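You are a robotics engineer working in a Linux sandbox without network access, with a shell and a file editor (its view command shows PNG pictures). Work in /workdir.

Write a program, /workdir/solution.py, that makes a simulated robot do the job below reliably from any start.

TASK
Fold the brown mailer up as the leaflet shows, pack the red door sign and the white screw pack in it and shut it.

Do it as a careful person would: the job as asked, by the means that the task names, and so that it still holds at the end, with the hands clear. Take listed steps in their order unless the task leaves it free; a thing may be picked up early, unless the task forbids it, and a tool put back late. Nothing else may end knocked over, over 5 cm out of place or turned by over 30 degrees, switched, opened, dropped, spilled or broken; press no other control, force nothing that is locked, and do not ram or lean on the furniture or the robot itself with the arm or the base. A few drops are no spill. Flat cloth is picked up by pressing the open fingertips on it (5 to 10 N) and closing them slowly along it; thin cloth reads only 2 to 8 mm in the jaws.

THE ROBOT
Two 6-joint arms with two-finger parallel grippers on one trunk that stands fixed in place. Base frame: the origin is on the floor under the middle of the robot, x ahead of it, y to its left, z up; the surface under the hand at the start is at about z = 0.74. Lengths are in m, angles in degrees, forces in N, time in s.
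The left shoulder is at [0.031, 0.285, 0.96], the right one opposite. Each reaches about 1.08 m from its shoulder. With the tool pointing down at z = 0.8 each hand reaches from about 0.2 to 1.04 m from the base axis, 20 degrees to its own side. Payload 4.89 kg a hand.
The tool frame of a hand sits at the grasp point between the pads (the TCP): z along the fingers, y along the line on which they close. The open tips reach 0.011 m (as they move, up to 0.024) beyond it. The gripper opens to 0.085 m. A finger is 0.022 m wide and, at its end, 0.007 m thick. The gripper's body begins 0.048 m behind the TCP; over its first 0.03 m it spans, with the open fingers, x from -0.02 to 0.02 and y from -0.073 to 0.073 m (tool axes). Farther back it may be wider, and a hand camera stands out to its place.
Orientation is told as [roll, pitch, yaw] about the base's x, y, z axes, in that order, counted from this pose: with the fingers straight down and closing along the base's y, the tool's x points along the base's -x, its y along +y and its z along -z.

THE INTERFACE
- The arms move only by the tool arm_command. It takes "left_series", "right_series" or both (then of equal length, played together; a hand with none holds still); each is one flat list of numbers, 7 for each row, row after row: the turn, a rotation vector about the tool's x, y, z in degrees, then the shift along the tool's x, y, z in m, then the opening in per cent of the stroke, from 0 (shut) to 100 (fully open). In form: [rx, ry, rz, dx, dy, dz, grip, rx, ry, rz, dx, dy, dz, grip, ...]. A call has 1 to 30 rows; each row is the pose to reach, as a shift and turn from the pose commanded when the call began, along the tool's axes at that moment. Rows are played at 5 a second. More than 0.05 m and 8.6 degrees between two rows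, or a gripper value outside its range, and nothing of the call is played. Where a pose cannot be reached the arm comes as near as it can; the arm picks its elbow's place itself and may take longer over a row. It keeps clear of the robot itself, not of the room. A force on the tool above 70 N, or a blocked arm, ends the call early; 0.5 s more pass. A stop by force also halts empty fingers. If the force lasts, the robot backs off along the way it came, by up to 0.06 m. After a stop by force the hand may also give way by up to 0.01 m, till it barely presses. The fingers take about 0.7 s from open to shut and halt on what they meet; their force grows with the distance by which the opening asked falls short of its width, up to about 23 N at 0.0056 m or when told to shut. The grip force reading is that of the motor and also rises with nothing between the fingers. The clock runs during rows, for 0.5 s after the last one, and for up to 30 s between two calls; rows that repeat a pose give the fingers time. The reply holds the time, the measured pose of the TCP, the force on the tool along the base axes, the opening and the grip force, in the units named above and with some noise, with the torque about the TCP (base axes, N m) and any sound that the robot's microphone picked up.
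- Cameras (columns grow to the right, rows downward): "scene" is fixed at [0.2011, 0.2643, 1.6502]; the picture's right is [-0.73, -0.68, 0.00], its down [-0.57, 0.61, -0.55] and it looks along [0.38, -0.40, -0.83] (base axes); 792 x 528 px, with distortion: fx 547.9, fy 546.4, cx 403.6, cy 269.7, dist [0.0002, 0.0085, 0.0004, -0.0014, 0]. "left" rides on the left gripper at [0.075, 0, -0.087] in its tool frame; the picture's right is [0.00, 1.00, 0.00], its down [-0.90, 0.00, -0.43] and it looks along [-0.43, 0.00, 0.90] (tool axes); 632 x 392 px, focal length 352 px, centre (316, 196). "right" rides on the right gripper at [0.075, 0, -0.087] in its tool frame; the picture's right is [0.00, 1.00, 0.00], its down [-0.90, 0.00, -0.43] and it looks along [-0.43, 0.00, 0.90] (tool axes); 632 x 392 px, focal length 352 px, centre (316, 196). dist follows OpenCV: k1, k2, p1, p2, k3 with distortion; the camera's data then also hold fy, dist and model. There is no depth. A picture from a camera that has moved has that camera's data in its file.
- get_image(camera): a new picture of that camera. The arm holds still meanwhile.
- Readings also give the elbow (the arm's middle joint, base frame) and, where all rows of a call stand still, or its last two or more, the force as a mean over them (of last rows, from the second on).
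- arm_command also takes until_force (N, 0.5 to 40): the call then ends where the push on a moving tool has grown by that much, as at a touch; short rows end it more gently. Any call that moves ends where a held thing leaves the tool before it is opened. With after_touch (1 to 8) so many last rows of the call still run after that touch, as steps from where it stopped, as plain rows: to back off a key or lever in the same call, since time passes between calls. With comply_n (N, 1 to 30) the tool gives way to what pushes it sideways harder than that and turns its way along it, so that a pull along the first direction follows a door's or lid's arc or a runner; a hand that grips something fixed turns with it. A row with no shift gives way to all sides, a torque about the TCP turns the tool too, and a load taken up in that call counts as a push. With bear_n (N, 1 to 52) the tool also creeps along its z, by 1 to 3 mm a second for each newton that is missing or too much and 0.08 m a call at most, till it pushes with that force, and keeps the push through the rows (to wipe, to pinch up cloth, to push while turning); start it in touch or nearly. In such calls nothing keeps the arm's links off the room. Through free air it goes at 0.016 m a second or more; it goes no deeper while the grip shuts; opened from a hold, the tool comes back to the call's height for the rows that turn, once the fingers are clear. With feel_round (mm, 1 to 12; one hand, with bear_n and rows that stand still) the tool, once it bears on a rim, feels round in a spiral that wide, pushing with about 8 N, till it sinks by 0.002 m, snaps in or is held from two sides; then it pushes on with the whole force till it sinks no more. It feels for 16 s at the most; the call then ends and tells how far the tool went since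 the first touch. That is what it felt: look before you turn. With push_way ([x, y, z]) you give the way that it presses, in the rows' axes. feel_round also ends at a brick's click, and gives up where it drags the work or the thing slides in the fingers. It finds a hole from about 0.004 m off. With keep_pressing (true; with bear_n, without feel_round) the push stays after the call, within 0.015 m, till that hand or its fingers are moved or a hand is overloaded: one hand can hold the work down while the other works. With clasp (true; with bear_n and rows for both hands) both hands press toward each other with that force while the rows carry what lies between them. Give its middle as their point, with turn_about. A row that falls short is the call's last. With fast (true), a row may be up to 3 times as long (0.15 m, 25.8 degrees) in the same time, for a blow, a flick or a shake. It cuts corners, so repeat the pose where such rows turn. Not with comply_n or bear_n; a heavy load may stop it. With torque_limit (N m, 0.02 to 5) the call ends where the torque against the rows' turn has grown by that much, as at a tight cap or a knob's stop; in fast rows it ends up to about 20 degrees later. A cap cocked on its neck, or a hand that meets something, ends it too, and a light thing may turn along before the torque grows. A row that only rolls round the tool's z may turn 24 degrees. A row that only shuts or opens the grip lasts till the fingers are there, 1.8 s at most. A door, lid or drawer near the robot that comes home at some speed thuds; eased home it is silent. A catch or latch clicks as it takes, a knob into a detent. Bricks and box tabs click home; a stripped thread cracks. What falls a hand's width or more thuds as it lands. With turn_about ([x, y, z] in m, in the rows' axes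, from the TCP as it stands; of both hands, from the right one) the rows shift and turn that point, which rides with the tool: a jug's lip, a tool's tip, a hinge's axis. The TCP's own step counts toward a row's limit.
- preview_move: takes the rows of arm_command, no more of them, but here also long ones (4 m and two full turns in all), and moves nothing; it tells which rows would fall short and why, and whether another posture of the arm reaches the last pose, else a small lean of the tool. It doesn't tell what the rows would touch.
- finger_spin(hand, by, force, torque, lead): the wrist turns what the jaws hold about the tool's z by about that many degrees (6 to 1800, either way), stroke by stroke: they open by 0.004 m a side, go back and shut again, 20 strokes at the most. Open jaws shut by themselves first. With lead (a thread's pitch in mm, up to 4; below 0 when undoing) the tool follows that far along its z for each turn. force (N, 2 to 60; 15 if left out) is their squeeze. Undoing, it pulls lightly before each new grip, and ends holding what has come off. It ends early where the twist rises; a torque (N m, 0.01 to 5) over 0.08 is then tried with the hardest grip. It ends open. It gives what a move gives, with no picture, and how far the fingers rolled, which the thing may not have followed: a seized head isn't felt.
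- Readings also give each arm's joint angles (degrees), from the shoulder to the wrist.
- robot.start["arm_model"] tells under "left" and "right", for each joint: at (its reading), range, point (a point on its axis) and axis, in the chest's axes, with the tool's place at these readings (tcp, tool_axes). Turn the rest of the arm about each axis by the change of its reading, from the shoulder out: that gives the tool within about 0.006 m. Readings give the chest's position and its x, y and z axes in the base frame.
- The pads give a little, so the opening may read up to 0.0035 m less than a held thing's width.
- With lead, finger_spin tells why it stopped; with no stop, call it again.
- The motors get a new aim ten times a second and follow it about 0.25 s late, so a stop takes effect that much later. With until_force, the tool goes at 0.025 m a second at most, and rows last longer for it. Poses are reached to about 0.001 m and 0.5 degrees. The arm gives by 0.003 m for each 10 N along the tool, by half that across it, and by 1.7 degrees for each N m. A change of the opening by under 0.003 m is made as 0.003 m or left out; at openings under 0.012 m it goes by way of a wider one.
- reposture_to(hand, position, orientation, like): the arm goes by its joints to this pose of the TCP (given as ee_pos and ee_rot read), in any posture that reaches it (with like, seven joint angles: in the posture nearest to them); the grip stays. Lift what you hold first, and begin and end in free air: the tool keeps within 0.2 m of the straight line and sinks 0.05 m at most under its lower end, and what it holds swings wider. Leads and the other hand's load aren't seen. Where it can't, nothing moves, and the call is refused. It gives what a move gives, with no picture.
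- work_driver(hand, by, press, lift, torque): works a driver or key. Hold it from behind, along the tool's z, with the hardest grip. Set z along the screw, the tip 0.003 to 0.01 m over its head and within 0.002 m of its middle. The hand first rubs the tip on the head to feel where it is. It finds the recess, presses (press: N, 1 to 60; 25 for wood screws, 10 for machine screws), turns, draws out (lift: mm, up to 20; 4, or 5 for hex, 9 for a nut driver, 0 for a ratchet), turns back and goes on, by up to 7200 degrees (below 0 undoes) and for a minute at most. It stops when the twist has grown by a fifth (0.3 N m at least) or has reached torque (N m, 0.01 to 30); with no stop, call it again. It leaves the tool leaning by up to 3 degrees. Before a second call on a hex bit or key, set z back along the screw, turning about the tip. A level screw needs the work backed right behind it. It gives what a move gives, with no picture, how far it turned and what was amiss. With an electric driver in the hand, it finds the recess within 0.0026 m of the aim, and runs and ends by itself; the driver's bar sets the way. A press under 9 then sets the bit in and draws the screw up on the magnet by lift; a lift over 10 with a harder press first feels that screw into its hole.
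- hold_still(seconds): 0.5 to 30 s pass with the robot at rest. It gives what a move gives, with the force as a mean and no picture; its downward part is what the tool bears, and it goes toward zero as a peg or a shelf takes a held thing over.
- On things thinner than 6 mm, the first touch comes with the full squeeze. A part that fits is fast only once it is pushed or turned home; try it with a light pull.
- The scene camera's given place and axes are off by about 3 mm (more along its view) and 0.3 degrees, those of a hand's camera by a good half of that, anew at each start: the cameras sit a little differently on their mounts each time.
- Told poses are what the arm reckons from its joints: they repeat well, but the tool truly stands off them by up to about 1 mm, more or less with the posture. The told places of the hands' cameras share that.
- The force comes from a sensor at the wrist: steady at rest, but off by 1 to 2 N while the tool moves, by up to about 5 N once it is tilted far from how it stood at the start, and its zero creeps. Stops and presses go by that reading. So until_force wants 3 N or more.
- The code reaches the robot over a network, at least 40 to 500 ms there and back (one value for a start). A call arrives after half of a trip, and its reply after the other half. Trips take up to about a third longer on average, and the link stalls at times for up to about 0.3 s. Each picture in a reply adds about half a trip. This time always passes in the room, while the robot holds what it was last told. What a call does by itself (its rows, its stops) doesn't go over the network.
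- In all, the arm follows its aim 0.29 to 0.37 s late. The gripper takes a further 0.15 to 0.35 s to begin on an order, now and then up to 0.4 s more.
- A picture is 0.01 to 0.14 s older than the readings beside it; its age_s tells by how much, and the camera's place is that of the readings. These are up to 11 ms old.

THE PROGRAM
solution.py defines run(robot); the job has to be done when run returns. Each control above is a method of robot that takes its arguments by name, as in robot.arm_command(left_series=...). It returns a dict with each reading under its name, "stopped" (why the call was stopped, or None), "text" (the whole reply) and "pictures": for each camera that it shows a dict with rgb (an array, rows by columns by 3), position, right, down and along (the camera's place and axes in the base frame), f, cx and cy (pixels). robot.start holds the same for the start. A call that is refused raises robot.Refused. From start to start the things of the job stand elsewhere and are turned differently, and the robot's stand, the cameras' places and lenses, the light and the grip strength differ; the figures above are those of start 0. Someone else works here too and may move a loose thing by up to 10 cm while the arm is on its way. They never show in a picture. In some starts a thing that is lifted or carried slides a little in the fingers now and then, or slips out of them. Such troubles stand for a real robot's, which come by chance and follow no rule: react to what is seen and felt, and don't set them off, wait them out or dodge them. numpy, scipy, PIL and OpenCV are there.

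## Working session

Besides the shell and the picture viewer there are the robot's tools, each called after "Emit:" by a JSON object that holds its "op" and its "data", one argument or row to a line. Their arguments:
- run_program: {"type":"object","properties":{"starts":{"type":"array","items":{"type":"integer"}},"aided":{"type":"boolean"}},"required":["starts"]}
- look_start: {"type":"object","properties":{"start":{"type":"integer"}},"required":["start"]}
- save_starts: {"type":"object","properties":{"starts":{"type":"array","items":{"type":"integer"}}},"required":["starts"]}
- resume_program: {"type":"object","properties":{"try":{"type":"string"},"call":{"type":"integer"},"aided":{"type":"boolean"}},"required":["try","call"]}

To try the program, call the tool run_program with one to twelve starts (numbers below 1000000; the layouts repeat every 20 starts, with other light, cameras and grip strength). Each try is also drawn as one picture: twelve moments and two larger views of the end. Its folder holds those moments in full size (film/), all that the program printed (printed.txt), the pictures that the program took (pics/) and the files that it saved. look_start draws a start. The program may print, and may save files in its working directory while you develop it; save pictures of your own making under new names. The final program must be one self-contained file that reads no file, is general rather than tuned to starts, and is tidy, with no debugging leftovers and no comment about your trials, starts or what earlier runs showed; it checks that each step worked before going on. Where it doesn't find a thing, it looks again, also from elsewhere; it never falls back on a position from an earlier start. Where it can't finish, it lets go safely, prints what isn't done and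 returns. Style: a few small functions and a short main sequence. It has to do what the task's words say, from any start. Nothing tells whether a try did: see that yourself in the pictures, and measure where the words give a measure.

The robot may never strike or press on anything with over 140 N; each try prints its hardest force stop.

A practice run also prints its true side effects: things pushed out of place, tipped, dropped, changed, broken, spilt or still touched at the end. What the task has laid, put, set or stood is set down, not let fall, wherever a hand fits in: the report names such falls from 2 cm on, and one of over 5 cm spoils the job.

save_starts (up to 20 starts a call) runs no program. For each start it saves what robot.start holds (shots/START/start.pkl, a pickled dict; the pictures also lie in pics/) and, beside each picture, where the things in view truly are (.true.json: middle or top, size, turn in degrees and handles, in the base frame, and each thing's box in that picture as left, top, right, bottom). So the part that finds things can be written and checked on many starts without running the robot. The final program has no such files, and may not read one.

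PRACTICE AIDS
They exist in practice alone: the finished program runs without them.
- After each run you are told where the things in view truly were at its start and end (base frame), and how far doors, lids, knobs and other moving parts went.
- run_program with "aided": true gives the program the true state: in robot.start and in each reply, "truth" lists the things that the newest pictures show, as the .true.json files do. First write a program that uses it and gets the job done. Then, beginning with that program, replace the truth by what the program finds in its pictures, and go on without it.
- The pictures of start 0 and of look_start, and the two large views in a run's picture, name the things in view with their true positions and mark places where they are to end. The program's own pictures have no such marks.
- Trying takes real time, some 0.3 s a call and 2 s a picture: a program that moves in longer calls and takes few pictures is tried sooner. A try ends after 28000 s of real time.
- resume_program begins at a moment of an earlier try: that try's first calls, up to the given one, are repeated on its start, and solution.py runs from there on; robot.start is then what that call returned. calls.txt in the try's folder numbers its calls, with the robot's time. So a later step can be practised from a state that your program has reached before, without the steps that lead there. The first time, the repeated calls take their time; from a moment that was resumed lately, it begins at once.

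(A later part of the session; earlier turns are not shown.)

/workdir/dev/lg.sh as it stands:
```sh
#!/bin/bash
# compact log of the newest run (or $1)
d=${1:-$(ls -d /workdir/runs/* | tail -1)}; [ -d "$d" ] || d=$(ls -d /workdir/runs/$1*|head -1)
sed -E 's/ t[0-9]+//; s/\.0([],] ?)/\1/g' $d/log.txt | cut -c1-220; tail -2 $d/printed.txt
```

```bash
cd /workdir/runs; for d in $(ls -d * | tail -6); do echo "#### $d"; cat $d/printed.txt | tail -5; grep -c . $d/log.txt; grep -E "^==" $d/log.txt | cut -c4- | uniq -c | awk '{$1=$1};1' | tr '\n' ';'; echo; done
```

```text
#### 041_start0
Not done: could not raise the front wall.
85
1 set the white screw pack aside;2 set the mailer square;1 lift the tuck flap;1 raise the back wall;1 set the mailer square;3 raise the front wall;
#### 041_start11
pack the door sign: the red door sign is not in the fingers
161
2 set the mailer square;1 lift the tuck flap;1 raise the back wall;1 set the mailer square;1 raise the front wall;1 fold the right ears in;1 fold the left ears in;1 roll the right wall over;1 roll the left wall over;1 fold the right wing;1 fold the left wing;1 fold the tuck flap;2 pack the door sign;1 push the door sign back;1 pack the screw pack;1 shut the lid;
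#### 041_start14
151
2 set the mailer square;1 lift the tuck flap;1 raise the back wall;1 set the mailer square;1 raise the front wall;1 fold the right ears in;1 fold the left ears in;1 roll the right wall over;1 roll the left wall over;1 fold the right wing;1 fold the left wing;1 fold the tuck flap;1 pack the door sign;1 push the door sign back;1 pack the screw pack;1 shut the lid;
#### 041_start15
163
1 set the mailer square;1 lift the tuck flap;1 raise the back wall;2 set the mailer square;2 raise the front wall;1 fold the right ears in;1 fold the left ears in;1 roll the right wall over;1 roll the left wall over;1 fold the right wing;1 fold the left wing;1 fold the tuck flap;1 pack the door sign;1 push the door sign back;1 pack the screw pack;1 shut the lid;
#### 041_start19
pack the screw pack: the white screw pack is not in the fingers
162
1 set the red door sign aside;1 set the mailer square;1 lift the tuck flap;1 raise the back wall;1 set the mailer square;1 raise the front wall;1 fold the right ears in;1 fold the left ears in;1 roll the right wall over;1 roll the left wall over;1 fold the right wing;1 fold the left wing;1 fold the tuck flap;1 pack the door sign;1 push the door sign back;2 pack the screw pack;1 shut the lid;
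#### 041_start7
roll the right wall over: a move was stopped: stopped in row 3 (left hand): the force on the tool passed its limit at 70 N (the readings are from after the stop); the commanded pose is now the measured one
162
1 set the white screw pack aside;2 set the mailer square;1 lift the tuck flap;1 raise the back wall;1 set the mailer square;1 raise the front wall;1 fold the right ears in;1 fold the left ears in;1 roll the right wall over;1 roll the left wall over;1 fold the right wing;1 fold the left wing;1 fold the tuck flap;1 pack the door sign;1 push the door sign back;1 pack the screw pack;1 shut the lid;
```

```bash
cd /workdir; dev/lg.sh 041_start0 | sed -n '28,62p' | cut -c1-190; echo; dev/lg.sh 041_start15 | grep -A26 -m1 "raise the front" | cut -c1-190
```

```text
hold L[-0.8,125.1,8.3] F[-1.2,-5,32] g85.0 R[186.9,19.7,305.2] F[-0.6,0.1,-0.1] g0.0 | d[-0,0.2] 0.0 
edge L[-0.8,125.4,8.3] F[-1.1,-4.7,32.1] g85.0 R[-0.3,255.4,4.3] F[-0.4,12.7,0.1] g59.2 | d[-0,0.2] 0.0 
kink9 L[-0.8,125.4,8.3] F[-1,-4.6,32.2] g85.0 R[-0.5,254.5,11.9] F[-1.7,14,-0.7] g59.6 | d[-0,0.2] 0.0 tuck=8
kink23 L[-0.8,125.4,8.3] F[-1.1,-4.4,31.9] g85.0 R[-0.2,251.2,23] F[-1.4,14.4,0.6] g59.6 | d[-0,0.2] 0.0 tuck=21
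kink39 L[-0.8,125.4,8.3] F[-1,-4.3,32.1] g85.0 R[-0.5,244.7,35.2] F[-1.7,11.3,2.2] g59.2 | d[-0,0.2] 0.0 tuck=36
kink57 L[-0.8,125.4,8.3] F[-0.8,-4.4,31.8] g85.0 R[-0.4,233.3,46.9] F[-0,10,5.6] g59.2 | d[-0,0.2] 0.0 tuck=54
released L[-0.8,125.4,8.3] F[-1,-3.9,31.1] g85.0 R[-0.7,256.7,82.9] F[-0.7,0.5,0] g56.8 | d[-0,0.2] 0.0 tuck=23
7:look | d[0,0] 0.0 
   box [452.6 -87.  740. ] -92.0 {'red': ([-315, 119, 0], 246, 0), 'whi': ([307, 173, -0], 92, 0)}
== raise the back wall
hold L[-169.5,0.8,5.9] F[-0.7,-6.1,36.6] g85.0 R[184.6,19.1,304.3] F[-0.6,1,0.3] g0.0 | d[0,0.2] 0.0 li=1
swept L[-169.4,1.1,5.8] F[-0.2,-2.4,36.2] g85.0 R[21.6,-128.1,75.3] F[-0.1,1,2.1] g0.0 | d[0.1,-0.3] -0.1 back=138 lbe=-3 lfe=1 lid=22 tuck=31
released L[-169.4,1.2,5.7] F[0.3,-3.2,36.9] g85.0 R[19.6,140.6,193.1] F[-0.2,0.5,-0.2] g0.0 | d[0.1,0.1] 0.0 back=80 lbe=-1 lid=10 rbe=-1 tuck=25
8:look | d[-0,0] -0.0 
   box [452.6 -87.  740. ] -92.0 {'red': ([-315, 119, 0], 246, 0), 'whi': ([307, 173, -0], 92, 0)}
== set the mailer square
slide L[-163.7,0.2,13] F[0.4,0.8,-0.4] g85.0 R[164.8,-0.9,12.5] F[-0.3,0.4,0.3] g85.0 | d[0,0] 0.0 
slide L[-163.6,0.2,5.4] F[-0.2,-1.2,11.2] g85.0 R[164.7,-1.1,4.9] F[-1.2,-1.2,13.7] g85.0 | d[0,-0] 0.0 
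slide L[-163.7,75.9,5.1] F[-0.2,-4.5,9.6] g85.0 R[164.8,85.9,4.3] F[-0.7,-4.8,12.4] g85.0 | d[0.2,71.8] 1.4 
slide L[-163.9,76.7,35] F[-0,1,-1] g85.0 R[164.9,87.6,34.5] F[-0.4,0.2,-0.2] g85.0 | d[0.2,72.8] 1.4 
9:look | d[-0.1,-9.7] -0.5 
   box [525.3 -89.7 740. ] -90.5 {'red': ([-314, 54, 0], 245, 0), 'whi': ([309, 93, -0], 91, 0)}
== raise the front wall
hold L[-0.6,30.9,5.8] F[-3.5,-4.2,29] g0.0 R[183.8,30.2,304.5] F[0.1,0.6,-0.6] g0.0 | d[0.2,-0.2] -0.1 back=76
edge L[-0.4,31.2,5.8] F[-2.4,-2.6,28.8] g0.0 R[43.7,-88.2,4.4] F[-0.5,-9.4,4.4] g58.8 | d[0.3,0.4] -0.1 
kink9 L[-0.4,32.1,6] F[-2.2,-0.4,28] g0.0 R[44.3,-86.7,10.4] F[2.1,-9.7,-1] g58.4 | d[0.3,1.4] 0.3 front=6
kink23 L[-0.3,32.6,6] F[-1.6,0.8,27.9] g0.0 R[44.2,-83.3,21.5] F[3.6,-10.1,-2] g58.8 | d[0.6,1.7] 0.5 front=16
kink39 L[-0.3,32.6,6] F[-1.7,0.8,28] g0.0 R[43.8,-73,35.4] F[0,0,-0.5] g56.4 | d[0.5,1.8] 0.5 
kink57 L[-0.3,32.6,6] F[-1.8,0.3,28.4] g0.0 R[43.4,-61,46.3] F[0.1,-0.3,0.2] g56.4 | d[0.5,1.8] 0.5 
released L[-0.3,32.6,6] F[-2.1,-0,28.3] g0.0 R[43.7,-89.3,84.8] F[0.6,-0.2,0.4] g56.4 | d[0.5,1.8] 0.5 
swept L[-0.3,32.6,6] F[-1.1,0.5,28.1] g0.0 R[42.8,-32.7,18.6] F[0.1,-0.4,0.5] g0.0 | d[0.5,1.7] 0.5 
released L[-0.3,32.6,6] F[-1.2,0.7,27.9] g0.0 R[43.2,-86.9,36.1] F[1.2,-0.6,-0.1] g0.0 | d[0.5,1.8] 0.5 
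10:look | d[0.3,1.4] 0.4 
   box [526.7 -90.  740. ] -90.2 {'red': ([-314, 54, 0], 244, 0), 'whi': ([310, 89, -0], 90, 0)}
== raise the front wall

== raise the front wall
hold L[-0.1,31,5.3] F[-2.8,-4.9,30.9] g0.0 R[185.2,22.1,305.3] F[0.4,-0.8,0] g0.0 | d[0.1,0.1] 0.1 back=75
edge L[0,31.7,5.2] F[-2.1,-3,30.3] g0.0 R[43.2,-87.3,4.9] F[3,-10,2] g58.4 | d[0.3,0.7] 0.3 
kink9 L[0.1,32.3,5] F[-2.1,-0.9,29.7] g0.0 R[43.6,-85.7,12.2] F[3.2,-11.5,-1.2] g58.8 | d[0.3,1.7] 0.5 front=7
kink23 L[0.1,32.4,5] F[-2.2,-1.2,30.3] g0.0 R[43.3,-78.7,25] F[0.3,-1,0.1] g56.4 | d[0.2,1.7] 0.4 
kink39 L[0.1,32.4,5] F[-1.8,-0.8,30] g0.0 R[42.9,-71.8,37.4] F[-0,-1.1,-0.2] g56.4 | d[0.3,1.8] 0.3 
kink57 L[0.1,32.4,5] F[-2.1,-1.1,30.4] g0.0 R[43.2,-60.2,48.4] F[-0.5,-0.6,0.1] g56.4 | d[0.3,1.8] 0.3 
released L[0.1,32.4,5] F[-2.1,-0.8,30] g0.0 R[42.9,-89,86.1] F[0.3,-0.5,-0.1] g56.4 | d[0.3,1.8] 0.3 
swept L[0.2,32.5,5] F[-1.8,-1,30.2] g0.0 R[42.9,-31.2,18] F[0.8,-1.2,0.1] g0.0 | d[0.3,1.8] 0.3 
released L[0.2,32.5,5] F[-1.3,-0.6,30.1] g0.0 R[43,-85.4,36.3] F[0.3,-0.9,0.1] g0.0 | d[0.4,1.8] 0.4 
8:look | d[0.4,1] 0.4 
   box [533.  -77.7 740. ] -89.6 {'red': ([-347, -80, 0], 114, 0), 'whi': ([331, -84, -0], 23, 0)}
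== raise the front wall
hold L[0.1,31.1,5.3] F[-3.6,-5,30.8] g0.0 R[184.3,16.8,304.8] F[0.2,-0.9,0.2] g0.0 | d[0.1,0.1] 0.1 
edge L[0.3,31.9,5.2] F[-2.9,-3,30.5] g0.0 R[43.6,-87.3,4.7] F[2.9,-12.1,3.1] g58.8 | d[0.3,0.7] 0.2 
kink9 L[0.2,32.8,5.2] F[-2.7,-0.8,29.9] g0.0 R[44,-85.8,11.4] F[3,-11.9,-0.8] g58.8 | d[0.3,1.6] 0.3 front=6
kink23 L[0.2,33.4,5.2] F[-2.4,0.3,29.4] g0.0 R[44.3,-82.6,22.7] F[2.3,-12.5,-0.6] g58.8 | d[0.3,2] 0.3 front=18
kink39 L[0.3,33.7,5.4] F[-2.4,0.5,29.4] g0.0 R[44.2,-75.4,36.6] F[3.4,-12.7,2.7] g59.2 | d[0.3,2.3] 0.5 front=33
kink57 L[0.3,33.8,5.4] F[-2.5,0.8,29.3] g0.0 R[44,-64.1,49.4] F[3.4,-12.2,8.6] g59.6 | d[0.3,2.3] 0.5 front=50
released L[0.3,33.8,5.4] F[-2.3,0.3,29.6] g0.0 R[43.4,-88.2,85.4] F[0.8,-0.4,-0.2] g56.4 | d[0.4,2.2] 0.5 front=22
swept L[0.4,33.8,5.4] F[-2.2,0.9,29.5] g0.0 R[42.1,-33.6,24.1] F[-0.4,-10,13.2] g0.0 | d[0.3,2.3] 0.5 front=143 lfe=-15 rfe=-15
released L[0.4,33.9,5.4] F[-2,0.9,29.6] g0.0 R[42.8,-85.1,36.3] F[0.2,-0.6,-0.2] g0.0 | d[0.5,2.2] 0.5 front=86 lfe=-12 rfe=-12
9:look | d[0.3,1.3] 0.5 
   box [534.3 -78.  740. ] -89.1 {'red': ([-348, -78, 0], 113, 0), 'whi': ([330, -88, -0], 22, 0)}
== fold the right ears in
hold L[-168.7,0.8,5.4] F[-0.8,-7.9,37.2] g85.0 R[184.7,16.5,304.8] F[0.4,0.1,0.5] g0.0 | d[0.1,-0.1] -0.0 
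swept L[-168.6,1.1,5.3] F[-1,-5.4,36.9] g85.0 R[67.3,28.4,8] F[2.8,-1.7,2.2] g0.0 | d[0,0.4] 0.0 rbe=145
```

```bash
cd /workdir; dev/lg.sh 041_start7 | sed -n '/right ears/,$p' | grep -v -E "^kink|   box" | cut -c1-175 | head -75
```

```text
== fold the right ears in
hold L[-169.6,0.1,5.8] F[-0.2,-8.8,37.6] g85.0 R[184.3,15.9,305.4] F[0.5,1.1,-0.1] g0.0 | d[-0.2,-0] 0.0 li=1
swept L[-169.6,0.3,5.7] F[-0.1,-8.5,38.7] g85.0 R[66.3,29.3,8.5] F[1.6,1.7,0.7] g0.0 | d[-0.2,0] 0.0 rbe=147
released L[-169.6,0.5,5.7] F[-0.3,-7.9,37.2] g85.0 R[122.8,29.1,8.7] F[2,1.9,0.1] g0.0 | d[-0.3,0.3] 0.1 rbe=85
swept L[-169.6,0.6,5.7] F[1,-7.2,37.2] g85.0 R[66.6,-28.9,8.5] F[2.2,1.6,0.1] g0.0 | d[-0.3,0.8] 0.2 back=74 front=83 rfe=150
released L[-169.7,1,5.6] F[0.4,-6.7,37.2] g85.0 R[123.2,-29.1,8] F[1.1,1.6,0.4] g0.0 | d[-0.4,0.9] 0.1 rfe=88
11:look | d[-0.3,0.7] 0.2 
== fold the left ears in
hold L[-184.6,18.6,305.4] F[0.2,-1.4,-0.7] g0.0 R[168.8,0.4,5.9] F[-1,-7.1,39.5] g85.0 | d[-0,0.3] -0.1 ri=1
swept L[-67.5,29,7.8] F[-1.3,-1.9,1.9] g0.0 R[168.8,0.5,5.9] F[-1.1,-6.5,39.7] g85.0 | d[-0,0.3] -0.1 back=76 lbe=146
released L[-123.1,29.7,7.8] F[-0.8,-2.8,-1.5] g0.0 R[168.8,0.7,5.9] F[-0.2,-6.1,39.2] g85.0 | d[0.1,0.3] -0.1 lbe=86
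swept L[-67.2,-28.8,7.9] F[-1.4,-1.4,-1.1] g0.0 R[168.8,0.8,5.8] F[-0.5,-5.3,38.9] g85.0 | d[0.1,0.3] -0.1 lfe=150
released L[-123.2,-29.2,7.8] F[0.4,-1.4,-1.2] g0.0 R[168.7,1.2,5.9] F[-0.4,-4.9,38.8] g85.0 | d[0.1,0.3] -0.1 lfe=88
12:look | d[0.3,0.3] -0.2 
== roll the right wall over
hold L[-30.1,-1.9,6.5] F[-3.4,-7.6,25.8] g0.0 R[183.9,20.1,305.6] F[0.3,1.2,0.2] g0.0 | d[-0.2,0] 0.0 
edge L[-30.1,-1.6,6.5] F[-3.6,-6.8,25.6] g0.0 R[191.4,-0.2,5] F[9.8,1.6,2.2] g58.0 | d[-0.2,0.7] -0.2 
released L[-30.2,-1.4,6.5] F[-3.6,-6,25.4] g0.0 R[176.1,-0.3,105.4] F[0.4,1.1,-0.2] g56.4 | d[-0.4,0.7] -0.2 ri=32
roll L[-30.1,-0.9,6.5] F[-2.5,-3.7,24.3] g0.0 R[78.4,31.4,38.6] F[3.8,-0.4,4.2] g47.2 | d[-0.2,0.8] -0.1 rbe=90 rfe=90 ri=115 ro=90 rt=9
shut L[-27.9,-0.4,6.7] F[3.4,-2.5,24] g0.0 R[92.9,27.1,22.4] F[-4.9,-1.8,7.2] g20.0 | d[3.1,1.9] -0.3 back=78 rbe=90 ri=121 rt=45
loose L[-27.9,-0.4,6.7] F[4.1,-1.1,23.5] g0.0 R[94.4,28.7,16.1] F[-9.8,-7.4,31.5] g17.5 | d[3,1.9] -0.4 back=81 ri=115 ro=90 rt=56
hard L[-28.5,-0.5,6.7] F[1,-1.5,24.9] g0.0 R[97.7,29.8,13.3] F[12.1,-10,54.3] g9.6 | d[2.8,1.9] 0.1 back=82 ri=113 rt=67
shut L[-29.5,-0.9,6.9] F[-2.4,-6.6,27.2] g0.0 R[96.7,28.6,14.1] F[4.4,5.1,-2] g9.2 | d[1.6,1.2] -0.3 ri=112 rt=68
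loose L[-29.6,-0.8,6.7] F[-1.5,-3,24.2] g0.0 R[98.1,28.4,12.9] F[-1.4,-8.1,26.5] g14.4 | d[1.4,1.8] -0.3 ri=110 rt=69
   ! ['heard: click, click']
hard L[-29.9,-0.6,6.7] F[-2.8,-1.9,24.9] g0.0 R[96.1,29.8,11.2] F[11.1,-12.2,55.8] g9.2 | d[1,2] 0.1 back=84 front=85 ri=97 ro=90 rt=83
shut L[-29.9,-0.7,7.7] F[-2.9,-5.2,28.3] g0.0 R[96.2,28.9,14.8] F[3.7,3.2,-9.3] g9.2 | d[1.1,1.1] -0.3 TILT1 back=87 front=87 lo=2 ri=92 ro=90 rt=88
   ! ['stopped in row 3 (left hand): the force on the tool passed its limit at 70 N (the readings are from after the stop); the commanded pose is now the mea']
FAILED a move was stopped: stopped in row 3 (left hand): the force on the tool passed its limit at 70 N (the readings are from after the stop); the commanded pose is now the m
13:look | d[-0.6,3.4] -2.0 lid=7 rt=87
== roll the left wall over
hold L[-184.8,9.4,305] F[-0.5,-0.5,-0.4] g0.0 R[29.7,-1.9,6.7] F[2.3,-5.1,28.7] g0.0 | d[0.8,1.7] 1.0 back=87 front=88
edge L[-191.1,-0.2,4.8] F[-9.3,1,1.7] g57.6 R[29.7,-1.6,6.7] F[2.5,-4.3,28.7] g0.0 | d[0.8,1.7] 1.0 
released L[-176.1,0.6,104.2] F[0,-0.3,-0.8] g56.4 R[29.9,-1.4,6.7] F[2.6,-3.7,28.9] g0.0 | d[1,1.9] 1.2 li=31
roll L[-77.9,31.6,38.4] F[-0.2,0.9,1.2] g50.4 R[29.9,-0.9,6.6] F[2.2,-2.8,28.4] g0.0 | d[1,2.5] 1.3 lbe=90 lfe=90 li=112 lo=90 lt=10
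   ! ['stopped in row 8 (left hand): the held thing left the tool; the commanded pose is now the measured one']
shut L[-92.2,28,18.3] F[3.5,1.8,-0.9] g9.2 R[28.9,-0.5,6.9] F[1.4,-0.4,30.3] g0.0 | d[3.4,2.5] 1.3 back=88 front=88 li=123 lt=56
   ! ['heard: click, click']
loose L[-94.4,28.1,12.2] F[9.8,-5.1,20.8] g14.0 R[28.7,-0.5,6.9] F[0.5,1.1,29.1] g0.0 | d[3.2,2.5] 1.3 li=99 lt=81
14:look | d[4.9,5.4] 3.0 li=101 lt=78
== fold the right wing
hold L[-12.5,-0.1,6.9] F[-5.1,-4,32.4] g0.0 R[179.4,5.3,305.2] F[0.4,0.8,0.2] g0.0 | d[0.1,0.1] 0.1 back=89 front=89
swept L[-12.3,-0,6.9] F[-4.3,-3,32.2] g0.0 R[49.3,36,112.9] F[1.5,-0.2,0.3] g0.0 | d[0.2,0.3] 0.3 lid=4 rw=164
released L[-12.2,0.2,6.9] F[-3.9,-2.7,32.1] g0.0 R[116.2,17.6,105.8] F[1.8,1.2,-0.1] g0.0 | d[0.5,0.3] 0.2 rw=96
15:look | d[0.3,-0] 0.0 lid=7
== fold the left wing
hold L[-184.5,18.2,305.4] F[-0.7,-1,-0.4] g0.0 R[13.6,0.2,6.9] F[4.8,-2.2,34.8] g0.0 | d[-0.1,0.1] 0.1 
swept L[-49.2,34.1,113.5] F[-1.3,-0.5,-1.5] g0.0 R[13.4,0.3,6.9] F[4,-1.7,34.4] g0.0 | d[-0.2,0.3] 0.3 li=95 lt=84 lw=162 lid=4
released L[-115.4,15.9,105.9] F[-0.8,-2.8,-1.4] g0.0 R[13.3,0.4,6.8] F[2.3,-2,34.8] g0.0 | d[-0.5,0.3] 0.2 lw=96
16:look | d[0,0] 0.0 lid=7
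== fold the tuck flap
hold L[-184.6,18,305.3] F[-0.5,-0.7,0] g0.0 R[102.2,-15.4,59.5] F[1.5,-5.9,29.3] g0.0 | d[0,0.2] 0.0 
pinched L[-28.9,40.9,192.6] F[-0.6,1.1,-0.6] g2.9 R[102.1,-15,59.4] F[1.5,-4.3,29] g0.0 | d[0,0.3] 0.3 lid=6 tuck=25
swept L[-29.1,131.9,146.2] F[-2.4,5.2,6.5] g3.2 R[102.6,-14.3,58.7] F[1.6,-1.6,27] g0.0 | d[0.1,1.4] -0.4 back=88 lid=-47 ro=90 tuck=108
released L[-29,66.6,236.8] F[0.1,2.4,-0.3] g60.5 R[103,-14,58.5] F[3.5,-1,26.4] g0.0 | d[0.3,1.3] -0.2 back=91 lid=-26 tuck=62
17:look | d[-0.3,0.7] 0.0 ri=93 ro=90
== pack the door sign
18:inspect | d[0,0] 0.0 
grip L[-335.1,-28.1,4.7] F[0.4,0.5,0.1] g52.0 R[184.1,18.8,304.8] F[0.2,0.6,0.1] g0.0 | d[0,0] 0.0 
grip L[1.6,0.7,23.4] F[0,0.1,-0.4] g52.0 R[183.9,18.7,304.8] F[0.2,0.4,0.2] g0.0 | d[-0.1,-0.1] -0.0 
down L[1.7,0.4,7.6] F[-0.1,0.4,1.3] g52.0 R[184.1,18.8,304.8] F[0.3,0.7,0] g0.0 | d[0.1,0.7] -0.4 back=90 li=96 lt=83
19:look | d[-12.4,-68.3] 4.5 rt=86 tuck=58
== push the door sign back
hold L[-165,101,306.5] F[-0.9,-1,-0.5] g0.0 R[102.9,-14.9,59.4] F[1.4,-2.1,14] g0.0 | d[0,0.1] -0.0 back=89
pushed L[-0.4,-18.9,12] F[0.2,-0,0] g0.0 R[102.9,-14.8,59.3] F[1.6,-1.9,14.8] g0.0 | d[0.1,-0.1] 0.1 
20:look | d[0,0] 0.2 
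== pack the screw pack
21:inspect | d[0,0] 0.0 
grip L[-184.5,20.3,306.1] F[-0,-1.1,0.2] g0.0 R[313.3,-41.5,4.6] F[0.3,0.5,0.4] g58.8 | d[0,0] 0.0 
grip L[-184.5,20.3,306.1] F[-0.3,-0.7,-0.4] g0.0 R[0.1,-25.7,22.8] F[0,0.3,0.2] g58.8 | d[0.1,-0.1] -0.1 
down L[-184.5,20.4,306.1] F[-0.2,-1,-0.2] g0.0 R[-0.1,-26,7.8] F[0,0.3,0.2] g58.8 | d[0.1,-0.1] -0.1 
22:look | d[0,0] 0.0 
== shut the lid
hold L[-184.8,19.4,305.6] F[-0.7,-0.8,-0.3] g0.0 R[103.2,-15.1,58.6] F[1.7,-6.8,37.3] g0.0 | d[0,0.1] -0.2 
lid48 L[30.3,-21,112.2] F[0.5,-0.7,3.5] g40.0 R[103.4,-14.1,58.4] F[1.9,-3.9,35.5] g0.0 | d[-0.2,0.7] 0.1 back=91 lid=47 tuck=108
```

```bash
cd /workdir; for s in 11 19; do dev/lg.sh 041_start$s | sed -n '/pack the door/,/shut the lid/p' | cut -c1-175 | grep -v -E "^hold|^pushed"; done; for s in 7 14 15 19 11; do echo "-- $s"; dev/lg.sh 041_start$s | grep -E "^shut|^loose|^hard|click|== roll" | sed -E 's/ [LR]\[[^]]*\] F(\[[^]]*\]) g/ \1g/g' | cut -c1-140; done
```

```text
== pack the door sign
16:inspect | d[0,0] 0.0 
   box [543.  -52.3 740. ] -89.4 {'red': ([-338, 11, 0], 226, 0), 'whi': ([307, 19, -0], 8, 0)}
grip L[-338.1,11.5,4] F[-0.2,-0.2,0.3] g52.0 R[186.7,20.9,304.5] F[-0.8,-0.1,0.1] g0.0 | d[0,0] 0.0 
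   ! ['stopped in row 7 (left hand): the held thing left the tool; the commanded pose is now the measured one']
grip L[-0,2.2,19] F[-0.1,0,0.4] g0.0 R[186.6,20.9,305.2] F[-0.6,0.2,0.1] g0.0 | d[0.1,-0] -0.0 
FAILED the red door sign is not in the fingers
17:look | d[0,0] 0.0 
   box [543.  -52.3 740. ] -89.4 {'red': ([-337, 12, 0], 227, 0), 'whi': ([307, 19, -0], 8, 0)}
== pack the door sign
18:inspect | d[0,0] 0.0 
   box [543.  -52.3 740. ] -89.4 {'red': ([-337, 12, 0], 227, 0), 'whi': ([307, 19, -0], 8, 0)}
grip L[-337.2,12.3,5.1] F[-0.2,0.6,0.2] g52.0 R[185.1,19.7,304.9] F[-0.8,0.1,0.6] g0.0 | d[0,0] 0.0 
grip L[-0.2,2,22.9] F[-0.3,0.2,0] g52.0 R[185.1,19.7,304.9] F[-0.6,0.1,0.3] g0.0 | d[0.1,-0] -0.0 
down L[0.1,2.1,8.2] F[-0.1,0,0.7] g52.0 R[185.1,19.7,304.9] F[-0.7,-0.1,0.4] g0.0 | d[0.5,2] 0.5 
   ! ['heard: thud']
19:look | d[-16,-67.8] 7.6 li=98 lt=82 ri=96 rt=84 tuck=57
   box [475. -37. 740.] -81.8 {'red': ([-0, 4, 3], 180, 0), 'whi': ([332, 43, -0], 1, 0)}
== push the door sign back
20:look | d[-0.3,0] -0.0 
   box [475.  -36.7 740. ] -81.8 {'red': ([-1, 23, 3], 181, 0), 'whi': ([332, 43, -0], 1, 0)}
== pack the screw pack
21:inspect | d[0,0] 0.0 
   box [475.  -36.7 740. ] -81.8 {'red': ([-1, 23, 3], 181, 0), 'whi': ([332, 43, -0], 1, 0)}
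grip L[-184.4,19.4,306.1] F[-0.4,-0.2,-0.1] g0.0 R[331.6,43.5,4.3] F[0.6,-0.1,-0.2] g59.2 | d[0,0] 0.0 
grip L[-184.4,19.4,306.1] F[-0.7,-0.6,0.2] g0.0 R[-0.3,-25.7,22.5] F[0.5,0.4,-0.4] g59.2 | d[0.2,0.2] -0.1 
down L[-184.5,19.4,306.1] F[-0.5,-0,0.4] g0.0 R[-0.5,-25.6,7.7] F[0.7,0.5,0.5] g59.2 | d[0.2,0.2] -0.1 
22:look | d[0,0] 0.0 
   box [475.  -36.7 740. ] -81.8 {'red': ([-1, 23, 3], 181, 0), 'whi': ([-0, -26, 2], 0, 0)}
== shut the lid
pack the door sign: the red door sign is not in the fingers
== pack the door sign
17:inspect | d[0,0] 0.0 
   box [ 543.  -103.7  740. ] -89.4 {'red': ([-314, -47, 0], 89, 0), 'whi': ([364, -25, -0], -32, 0)}
grip L[-314.2,-46.6,4.8] F[-0.6,-0.3,0.9] g52.0 R[185,20.1,304.3] F[-1,-0.6,-0.7] g0.0 | d[0,0] 0.0 
grip L[0.1,1.9,23.5] F[-0.6,-0.4,0.5] g52.0 R[185,20,304.3] F[-1,-0.3,-0.6] g0.0 | d[-0.1,0] -0.0 
down L[0.5,1.7,8] F[-0.4,-0.2,1.3] g52.0 R[185,20.1,304.3] F[-0.8,-0.3,-0.5] g0.0 | d[-0.4,2.2] -0.4 
   ! ['heard: thud']
18:look | d[-25.3,-60.7] 12.3 li=98 lt=81 rt=83 tuck=56
   box [482. -79. 740.] -77.1 {'red': ([-2, 2, 3], 1, 0), 'whi': ([388, -48, -0], -44, 0)}
== push the door sign back
19:look | d[0,0] 0.0 
   box [482. -79. 740.] -77.1 {'red': ([-1, 25, 3], 0, 0), 'whi': ([388, -48, -0], -44, 0)}
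== pack the screw pack
20:inspect | d[0,0] 0.0 
   box [482. -79. 740.] -77.1 {'red': ([-1, 25, 3], 0, 0), 'whi': ([388, -48, -0], -44, 0)}
grip L[-186.7,20.2,303.9] F[-0.4,-0.6,0.2] g0.0 R[388.3,-48,0.4] F[-1,-0.4,3.3] g0.0 | d[0,0] 0.0 
FAILED the white screw pack is not in the fingers
21:look | d[0,0] 0.0 
   box [482. -79. 740.] -77.1 {'red': ([-1, 25, 3], 0, 0), 'whi': ([309, -11, -0], -43, 0)}
== pack the screw pack
22:inspect | d[0,0] 0.0 
   box [482. -79. 740.] -77.1 {'red': ([-1, 25, 3], 0, 0), 'whi': ([309, -11, -0], -43, 0)}
grip L[-186.4,20.4,304.3] F[-0.6,-0.2,1.5] g0.0 R[309.1,-11.9,4.7] F[-0.7,-0.2,3.5] g58.8 | d[0,0] 0.0 
grip L[-186.4,20.4,304.3] F[-0.4,-0.8,0.8] g0.0 R[-0.4,-25.9,22.1] F[-1,0.4,0] g58.8 | d[-0.2,0.2] 0.1 
down L[-186.4,20.5,304.2] F[-0.2,-0.8,0.8] g0.0 R[-0.2,-26,7.5] F[-0.8,-0.3,0.8] g58.8 | d[-0.2,0.2] 0.1 
23:look | d[0,0] 0.0 
   box [482. -79. 740.] -77.1 {'red': ([-1, 25, 3], 0, 0), 'whi': ([0, -26, 2], 0, 0)}
== shut the lid
-- 7
== roll the right wall over
shut [3.4,-2.5,24]g0.0 [-4.9,-1.8,7.2]g20.0 | d[3.1,1.9] -0.3 back=78 rbe=90 ri=121 rt=45
loose [4.1,-1.1,23.5]g0.0 [-9.8,-7.4,31.5]g17.5 | d[3,1.9] -0.4 back=81 ri=115 ro=90 rt=56
hard [1,-1.5,24.9]g0.0 [12.1,-10,54.3]g9.6 | d[2.8,1.9] 0.1 back=82 ri=113 rt=67
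shut [-2.4,-6.6,27.2]g0.0 [4.4,5.1,-2]g9.2 | d[1.6,1.2] -0.3 ri=112 rt=68
loose [-1.5,-3,24.2]g0.0 [-1.4,-8.1,26.5]g14.4 | d[1.4,1.8] -0.3 ri=110 rt=69
   ! ['heard: click, click']
hard [-2.8,-1.9,24.9]g0.0 [11.1,-12.2,55.8]g9.2 | d[1,2] 0.1 back=84 front=85 ri=97 ro=90 rt=83
shut [-2.9,-5.2,28.3]g0.0 [3.7,3.2,-9.3]g9.2 | d[1.1,1.1] -0.3 TILT1 back=87 front=87 lo=2 ri=92 ro=90 rt=88
== roll the left wall over
shut [3.5,1.8,-0.9]g9.2 [1.4,-0.4,30.3]g0.0 | d[3.4,2.5] 1.3 back=88 front=88 li=123 lt=56
   ! ['heard: click, click']
loose [9.8,-5.1,20.8]g14.0 [0.5,1.1,29.1]g0.0 | d[3.2,2.5] 1.3 li=99 lt=81
-- 14
== roll the right wall over
shut [3.3,-1.3,25.4]g0.0 [0,-5.5,7.4]g12.8 | d[2,1.6] -0.6 back=79 rbe=90 ri=124 rt=50
loose [3.6,-0.1,24.4]g0.0 [-11.9,-9.9,28.4]g14.5 | d[2,2] -0.3 back=81 ri=120 rt=54
hard [0.4,-0.4,25.1]g0.0 [6.8,-11.3,49.9]g9.5 | d[1,2] 0.3 back=82 front=82 ri=115 rt=64
shut [1,-2.1,26.6]g0.0 [-0.2,-0.2,-7.7]g9.2 | d[1,1.2] 0.1 
loose [0.5,-1.1,25.1]g0.0 [-4.1,-9.3,22.9]g13.9 | d[1,1.8] 0.1 ri=110 rt=69
   ! ['heard: click, click']
hard [-0.9,0.7,23.7]g0.0 [7.5,-13.4,46.6]g9.5 | d[0.4,2] 0.5 back=87 front=87 ri=94 rt=86
shut [2,-1.7,26.3]g0.0 [-0.7,1,-7.7]g9.5 | d[0.5,1.9] 0.2 TILT1 lo=2 rfe=90 ri=93 ro=90 rt=87
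loose [-0.2,-1.3,25.4]g0.0 [-3.4,-9.7,21.1]g13.9 | d[0.6,1.8] 0.0 ri=95 rt=85
== roll the left wall over
shut [4,0.4,1.4]g9.5 [0.2,-2.9,28.2]g0.0 | d[1.4,5.3] 2.0 li=122 lt=57
   ! ['heard: click, click']
loose [9,-6.2,19]g14.5 [-1.8,-1.1,26.5]g0.0 | d[1.2,5.3] 2.0 li=98 lt=81
-- 15
== roll the right wall over
shut [4.7,-1.2,23.5]g0.0 [-13.1,-4,6.7]g27.2 | d[3.6,1.4] -0.5 back=78 rbe=90 ri=118 ro=90 rt=40
loose [4.9,-0.4,23.3]g0.0 [-12.5,-9.6,29.2]g16.4 | d[3.6,1.6] -0.4 back=81 ri=122 rt=50
hard [3.9,0.8,22.2]g0.0 [8,-12.4,51.8]g9.6 | d[3.4,1.6] -0.3 back=82 ri=115 rt=65
shut [-0,-2.2,25.4]g0.0 [5.7,2.8,-1.2]g9.2 | d[2.2,1.8] 0.0 
loose [1.4,-1.1,23.8]g0.0 [0.1,-9.7,27.1]g14.4 | d[2.2,1.8] 0.0 back=83 ri=108 rt=69
   ! ['heard: click, click']
hard [-0.2,-0.5,24.3]g0.0 [11.7,-16.6,52.8]g9.6 | d[2,2] 0.0 back=84 front=84 ri=92 ro=90 rt=89
shut [-0.5,-3.4,26.7]g0.0 [3.5,1.2,-8]g9.6 | d[2.1,1.7] -0.1 TILT1 back=86 front=86 lo=1 ri=91 ro=90 rt=89
loose [-0.4,-1.5,23.9]g0.0 [-1,-6.3,23.1]g14.4 | d[2,1.8] 0.0 back=88 front=88 ri=93 rt=87
== roll the left wall over
shut [4.1,-0.4,0.5]g9.2 [3.5,-6.1,32.2]g0.0 | d[1.5,2.9] 1.3 li=123 lt=56
   ! ['heard: click, click']
loose [7.4,-6.4,18.5]g14.4 [2.6,-4.8,31.3]g0.0 | d[1.1,3.5] 1.2 li=100 lo=90 lt=81
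-- 19
== roll the right wall over
shut [2.6,-0.7,22.5]g0.0 [-8.3,-1.9,10.3]g22.7 | d[3.9,0.7] -0.4 back=77 rbe=90 rfe=90 ri=120 rt=43
loose [3.3,-0.2,22.5]g0.0 [-12.8,-5.4,30.5]g18.5 | d[4,1.4] 0.0 back=80 ri=114 ro=90 rt=55
hard [1.8,1.1,21.1]g0.0 [10.6,-10.2,61.8]g9.6 | d[3.6,1.4] -0.1 back=82 ro=90 rt=65
shut [-1.9,-3.6,25.4]g0.0 [6.4,4.9,-0.6]g9.6 | d[2.6,0.6] -0.3 rt=66
loose [-1.1,-1.4,23.3]g0.0 [-1.8,-7.5,26.6]g14.4 | d[2.6,0.8] -0.1 ri=109 rt=69
   ! ['heard: click, click']
hard [-0.1,1.4,20.1]g0.0 [7.7,-10.3,58.7]g9.2 | d[2.2,1.4] 0.0 back=84 front=84 ri=100 rt=81
shut [-2.9,-4.9,26.5]g0.0 [4.1,5,-7.6]g9.2 | d[2.3,0.6] -0.3 TILT1 back=87 front=87 lo=1 ri=95 ro=90 rt=86
loose [-1.8,-3.5,23.4]g0.0 [-1.4,-4.4,22.5]g14.0 | d[2.4,0.6] -0.3 back=88 front=88
== roll the left wall over
shut [6.6,1,1.7]g9.2 [-0.1,-3.9,31]g0.0 | d[2,6.2] 2.1 back=88 li=122 lt=57
   ! ['heard: click, click']
loose [11.5,-5.5,19.7]g14.4 [-1.1,-2.6,29.7]g0.0 | d[1.8,6.4] 1.9 li=99 lo=90 lt=80
-- 11
== roll the right wall over
shut [4.9,-1.5,27.3]g0.0 [-7.2,-2.6,4]g23.6 | d[2.8,1.3] -0.5 back=78 rbe=90 ri=119 rt=43
loose [5.8,-0.4,26.4]g0.0 [-10.1,-7.9,28.6]g18.0 | d[3,1.5] -0.3 back=81 ri=114 ro=90 rt=56
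hard [3.9,0.8,25.1]g0.0 [13.2,-13.7,58.1]g9.5 | d[2.4,2.1] -0.2 back=82 ro=90 rt=65
shut [-0,-3.8,29.4]g0.0 [6.7,2.7,-5.3]g9.2 | d[1.6,1.3] -0.0 
loose [1.4,-1.3,25.8]g0.0 [2.3,-8.3,24.5]g14.5 | d[1.6,1.5] -0.2 front=83 ri=110 rt=69
   ! ['heard: click, click']
hard [-0.1,-1.7,27.8]g0.0 [13.1,-20.7,60.4]g9.5 | d[1.4,2.1] -0.0 back=84 front=84 ri=93 rt=87
shut [-0.9,-3.3,28.5]g0.0 [6,3.3,-10.1]g9.2 | d[0.8,1.4] -0.3 TILT1 back=87 front=87 ri=92 ro=90 rt=89
loose [-0.5,-2,26.4]g0.0 [1.9,-5.9,20.6]g14.5 | d[1,1.5] -0.3 back=88 front=88 ri=95 rt=86
== roll the left wall over
shut [6.7,-1.3,-0.7]g9.5 [-1.6,-4.3,30.4]g0.0 | d[2.3,6] 1.9 li=122 lt=57
   ! ['heard: click, click']
loose [12.2,-6.3,19.8]g14.5 [-2,-3.4,29.5]g0.0 | d[1.7,6.2] 1.7 li=98 lo=90 lt=82
```

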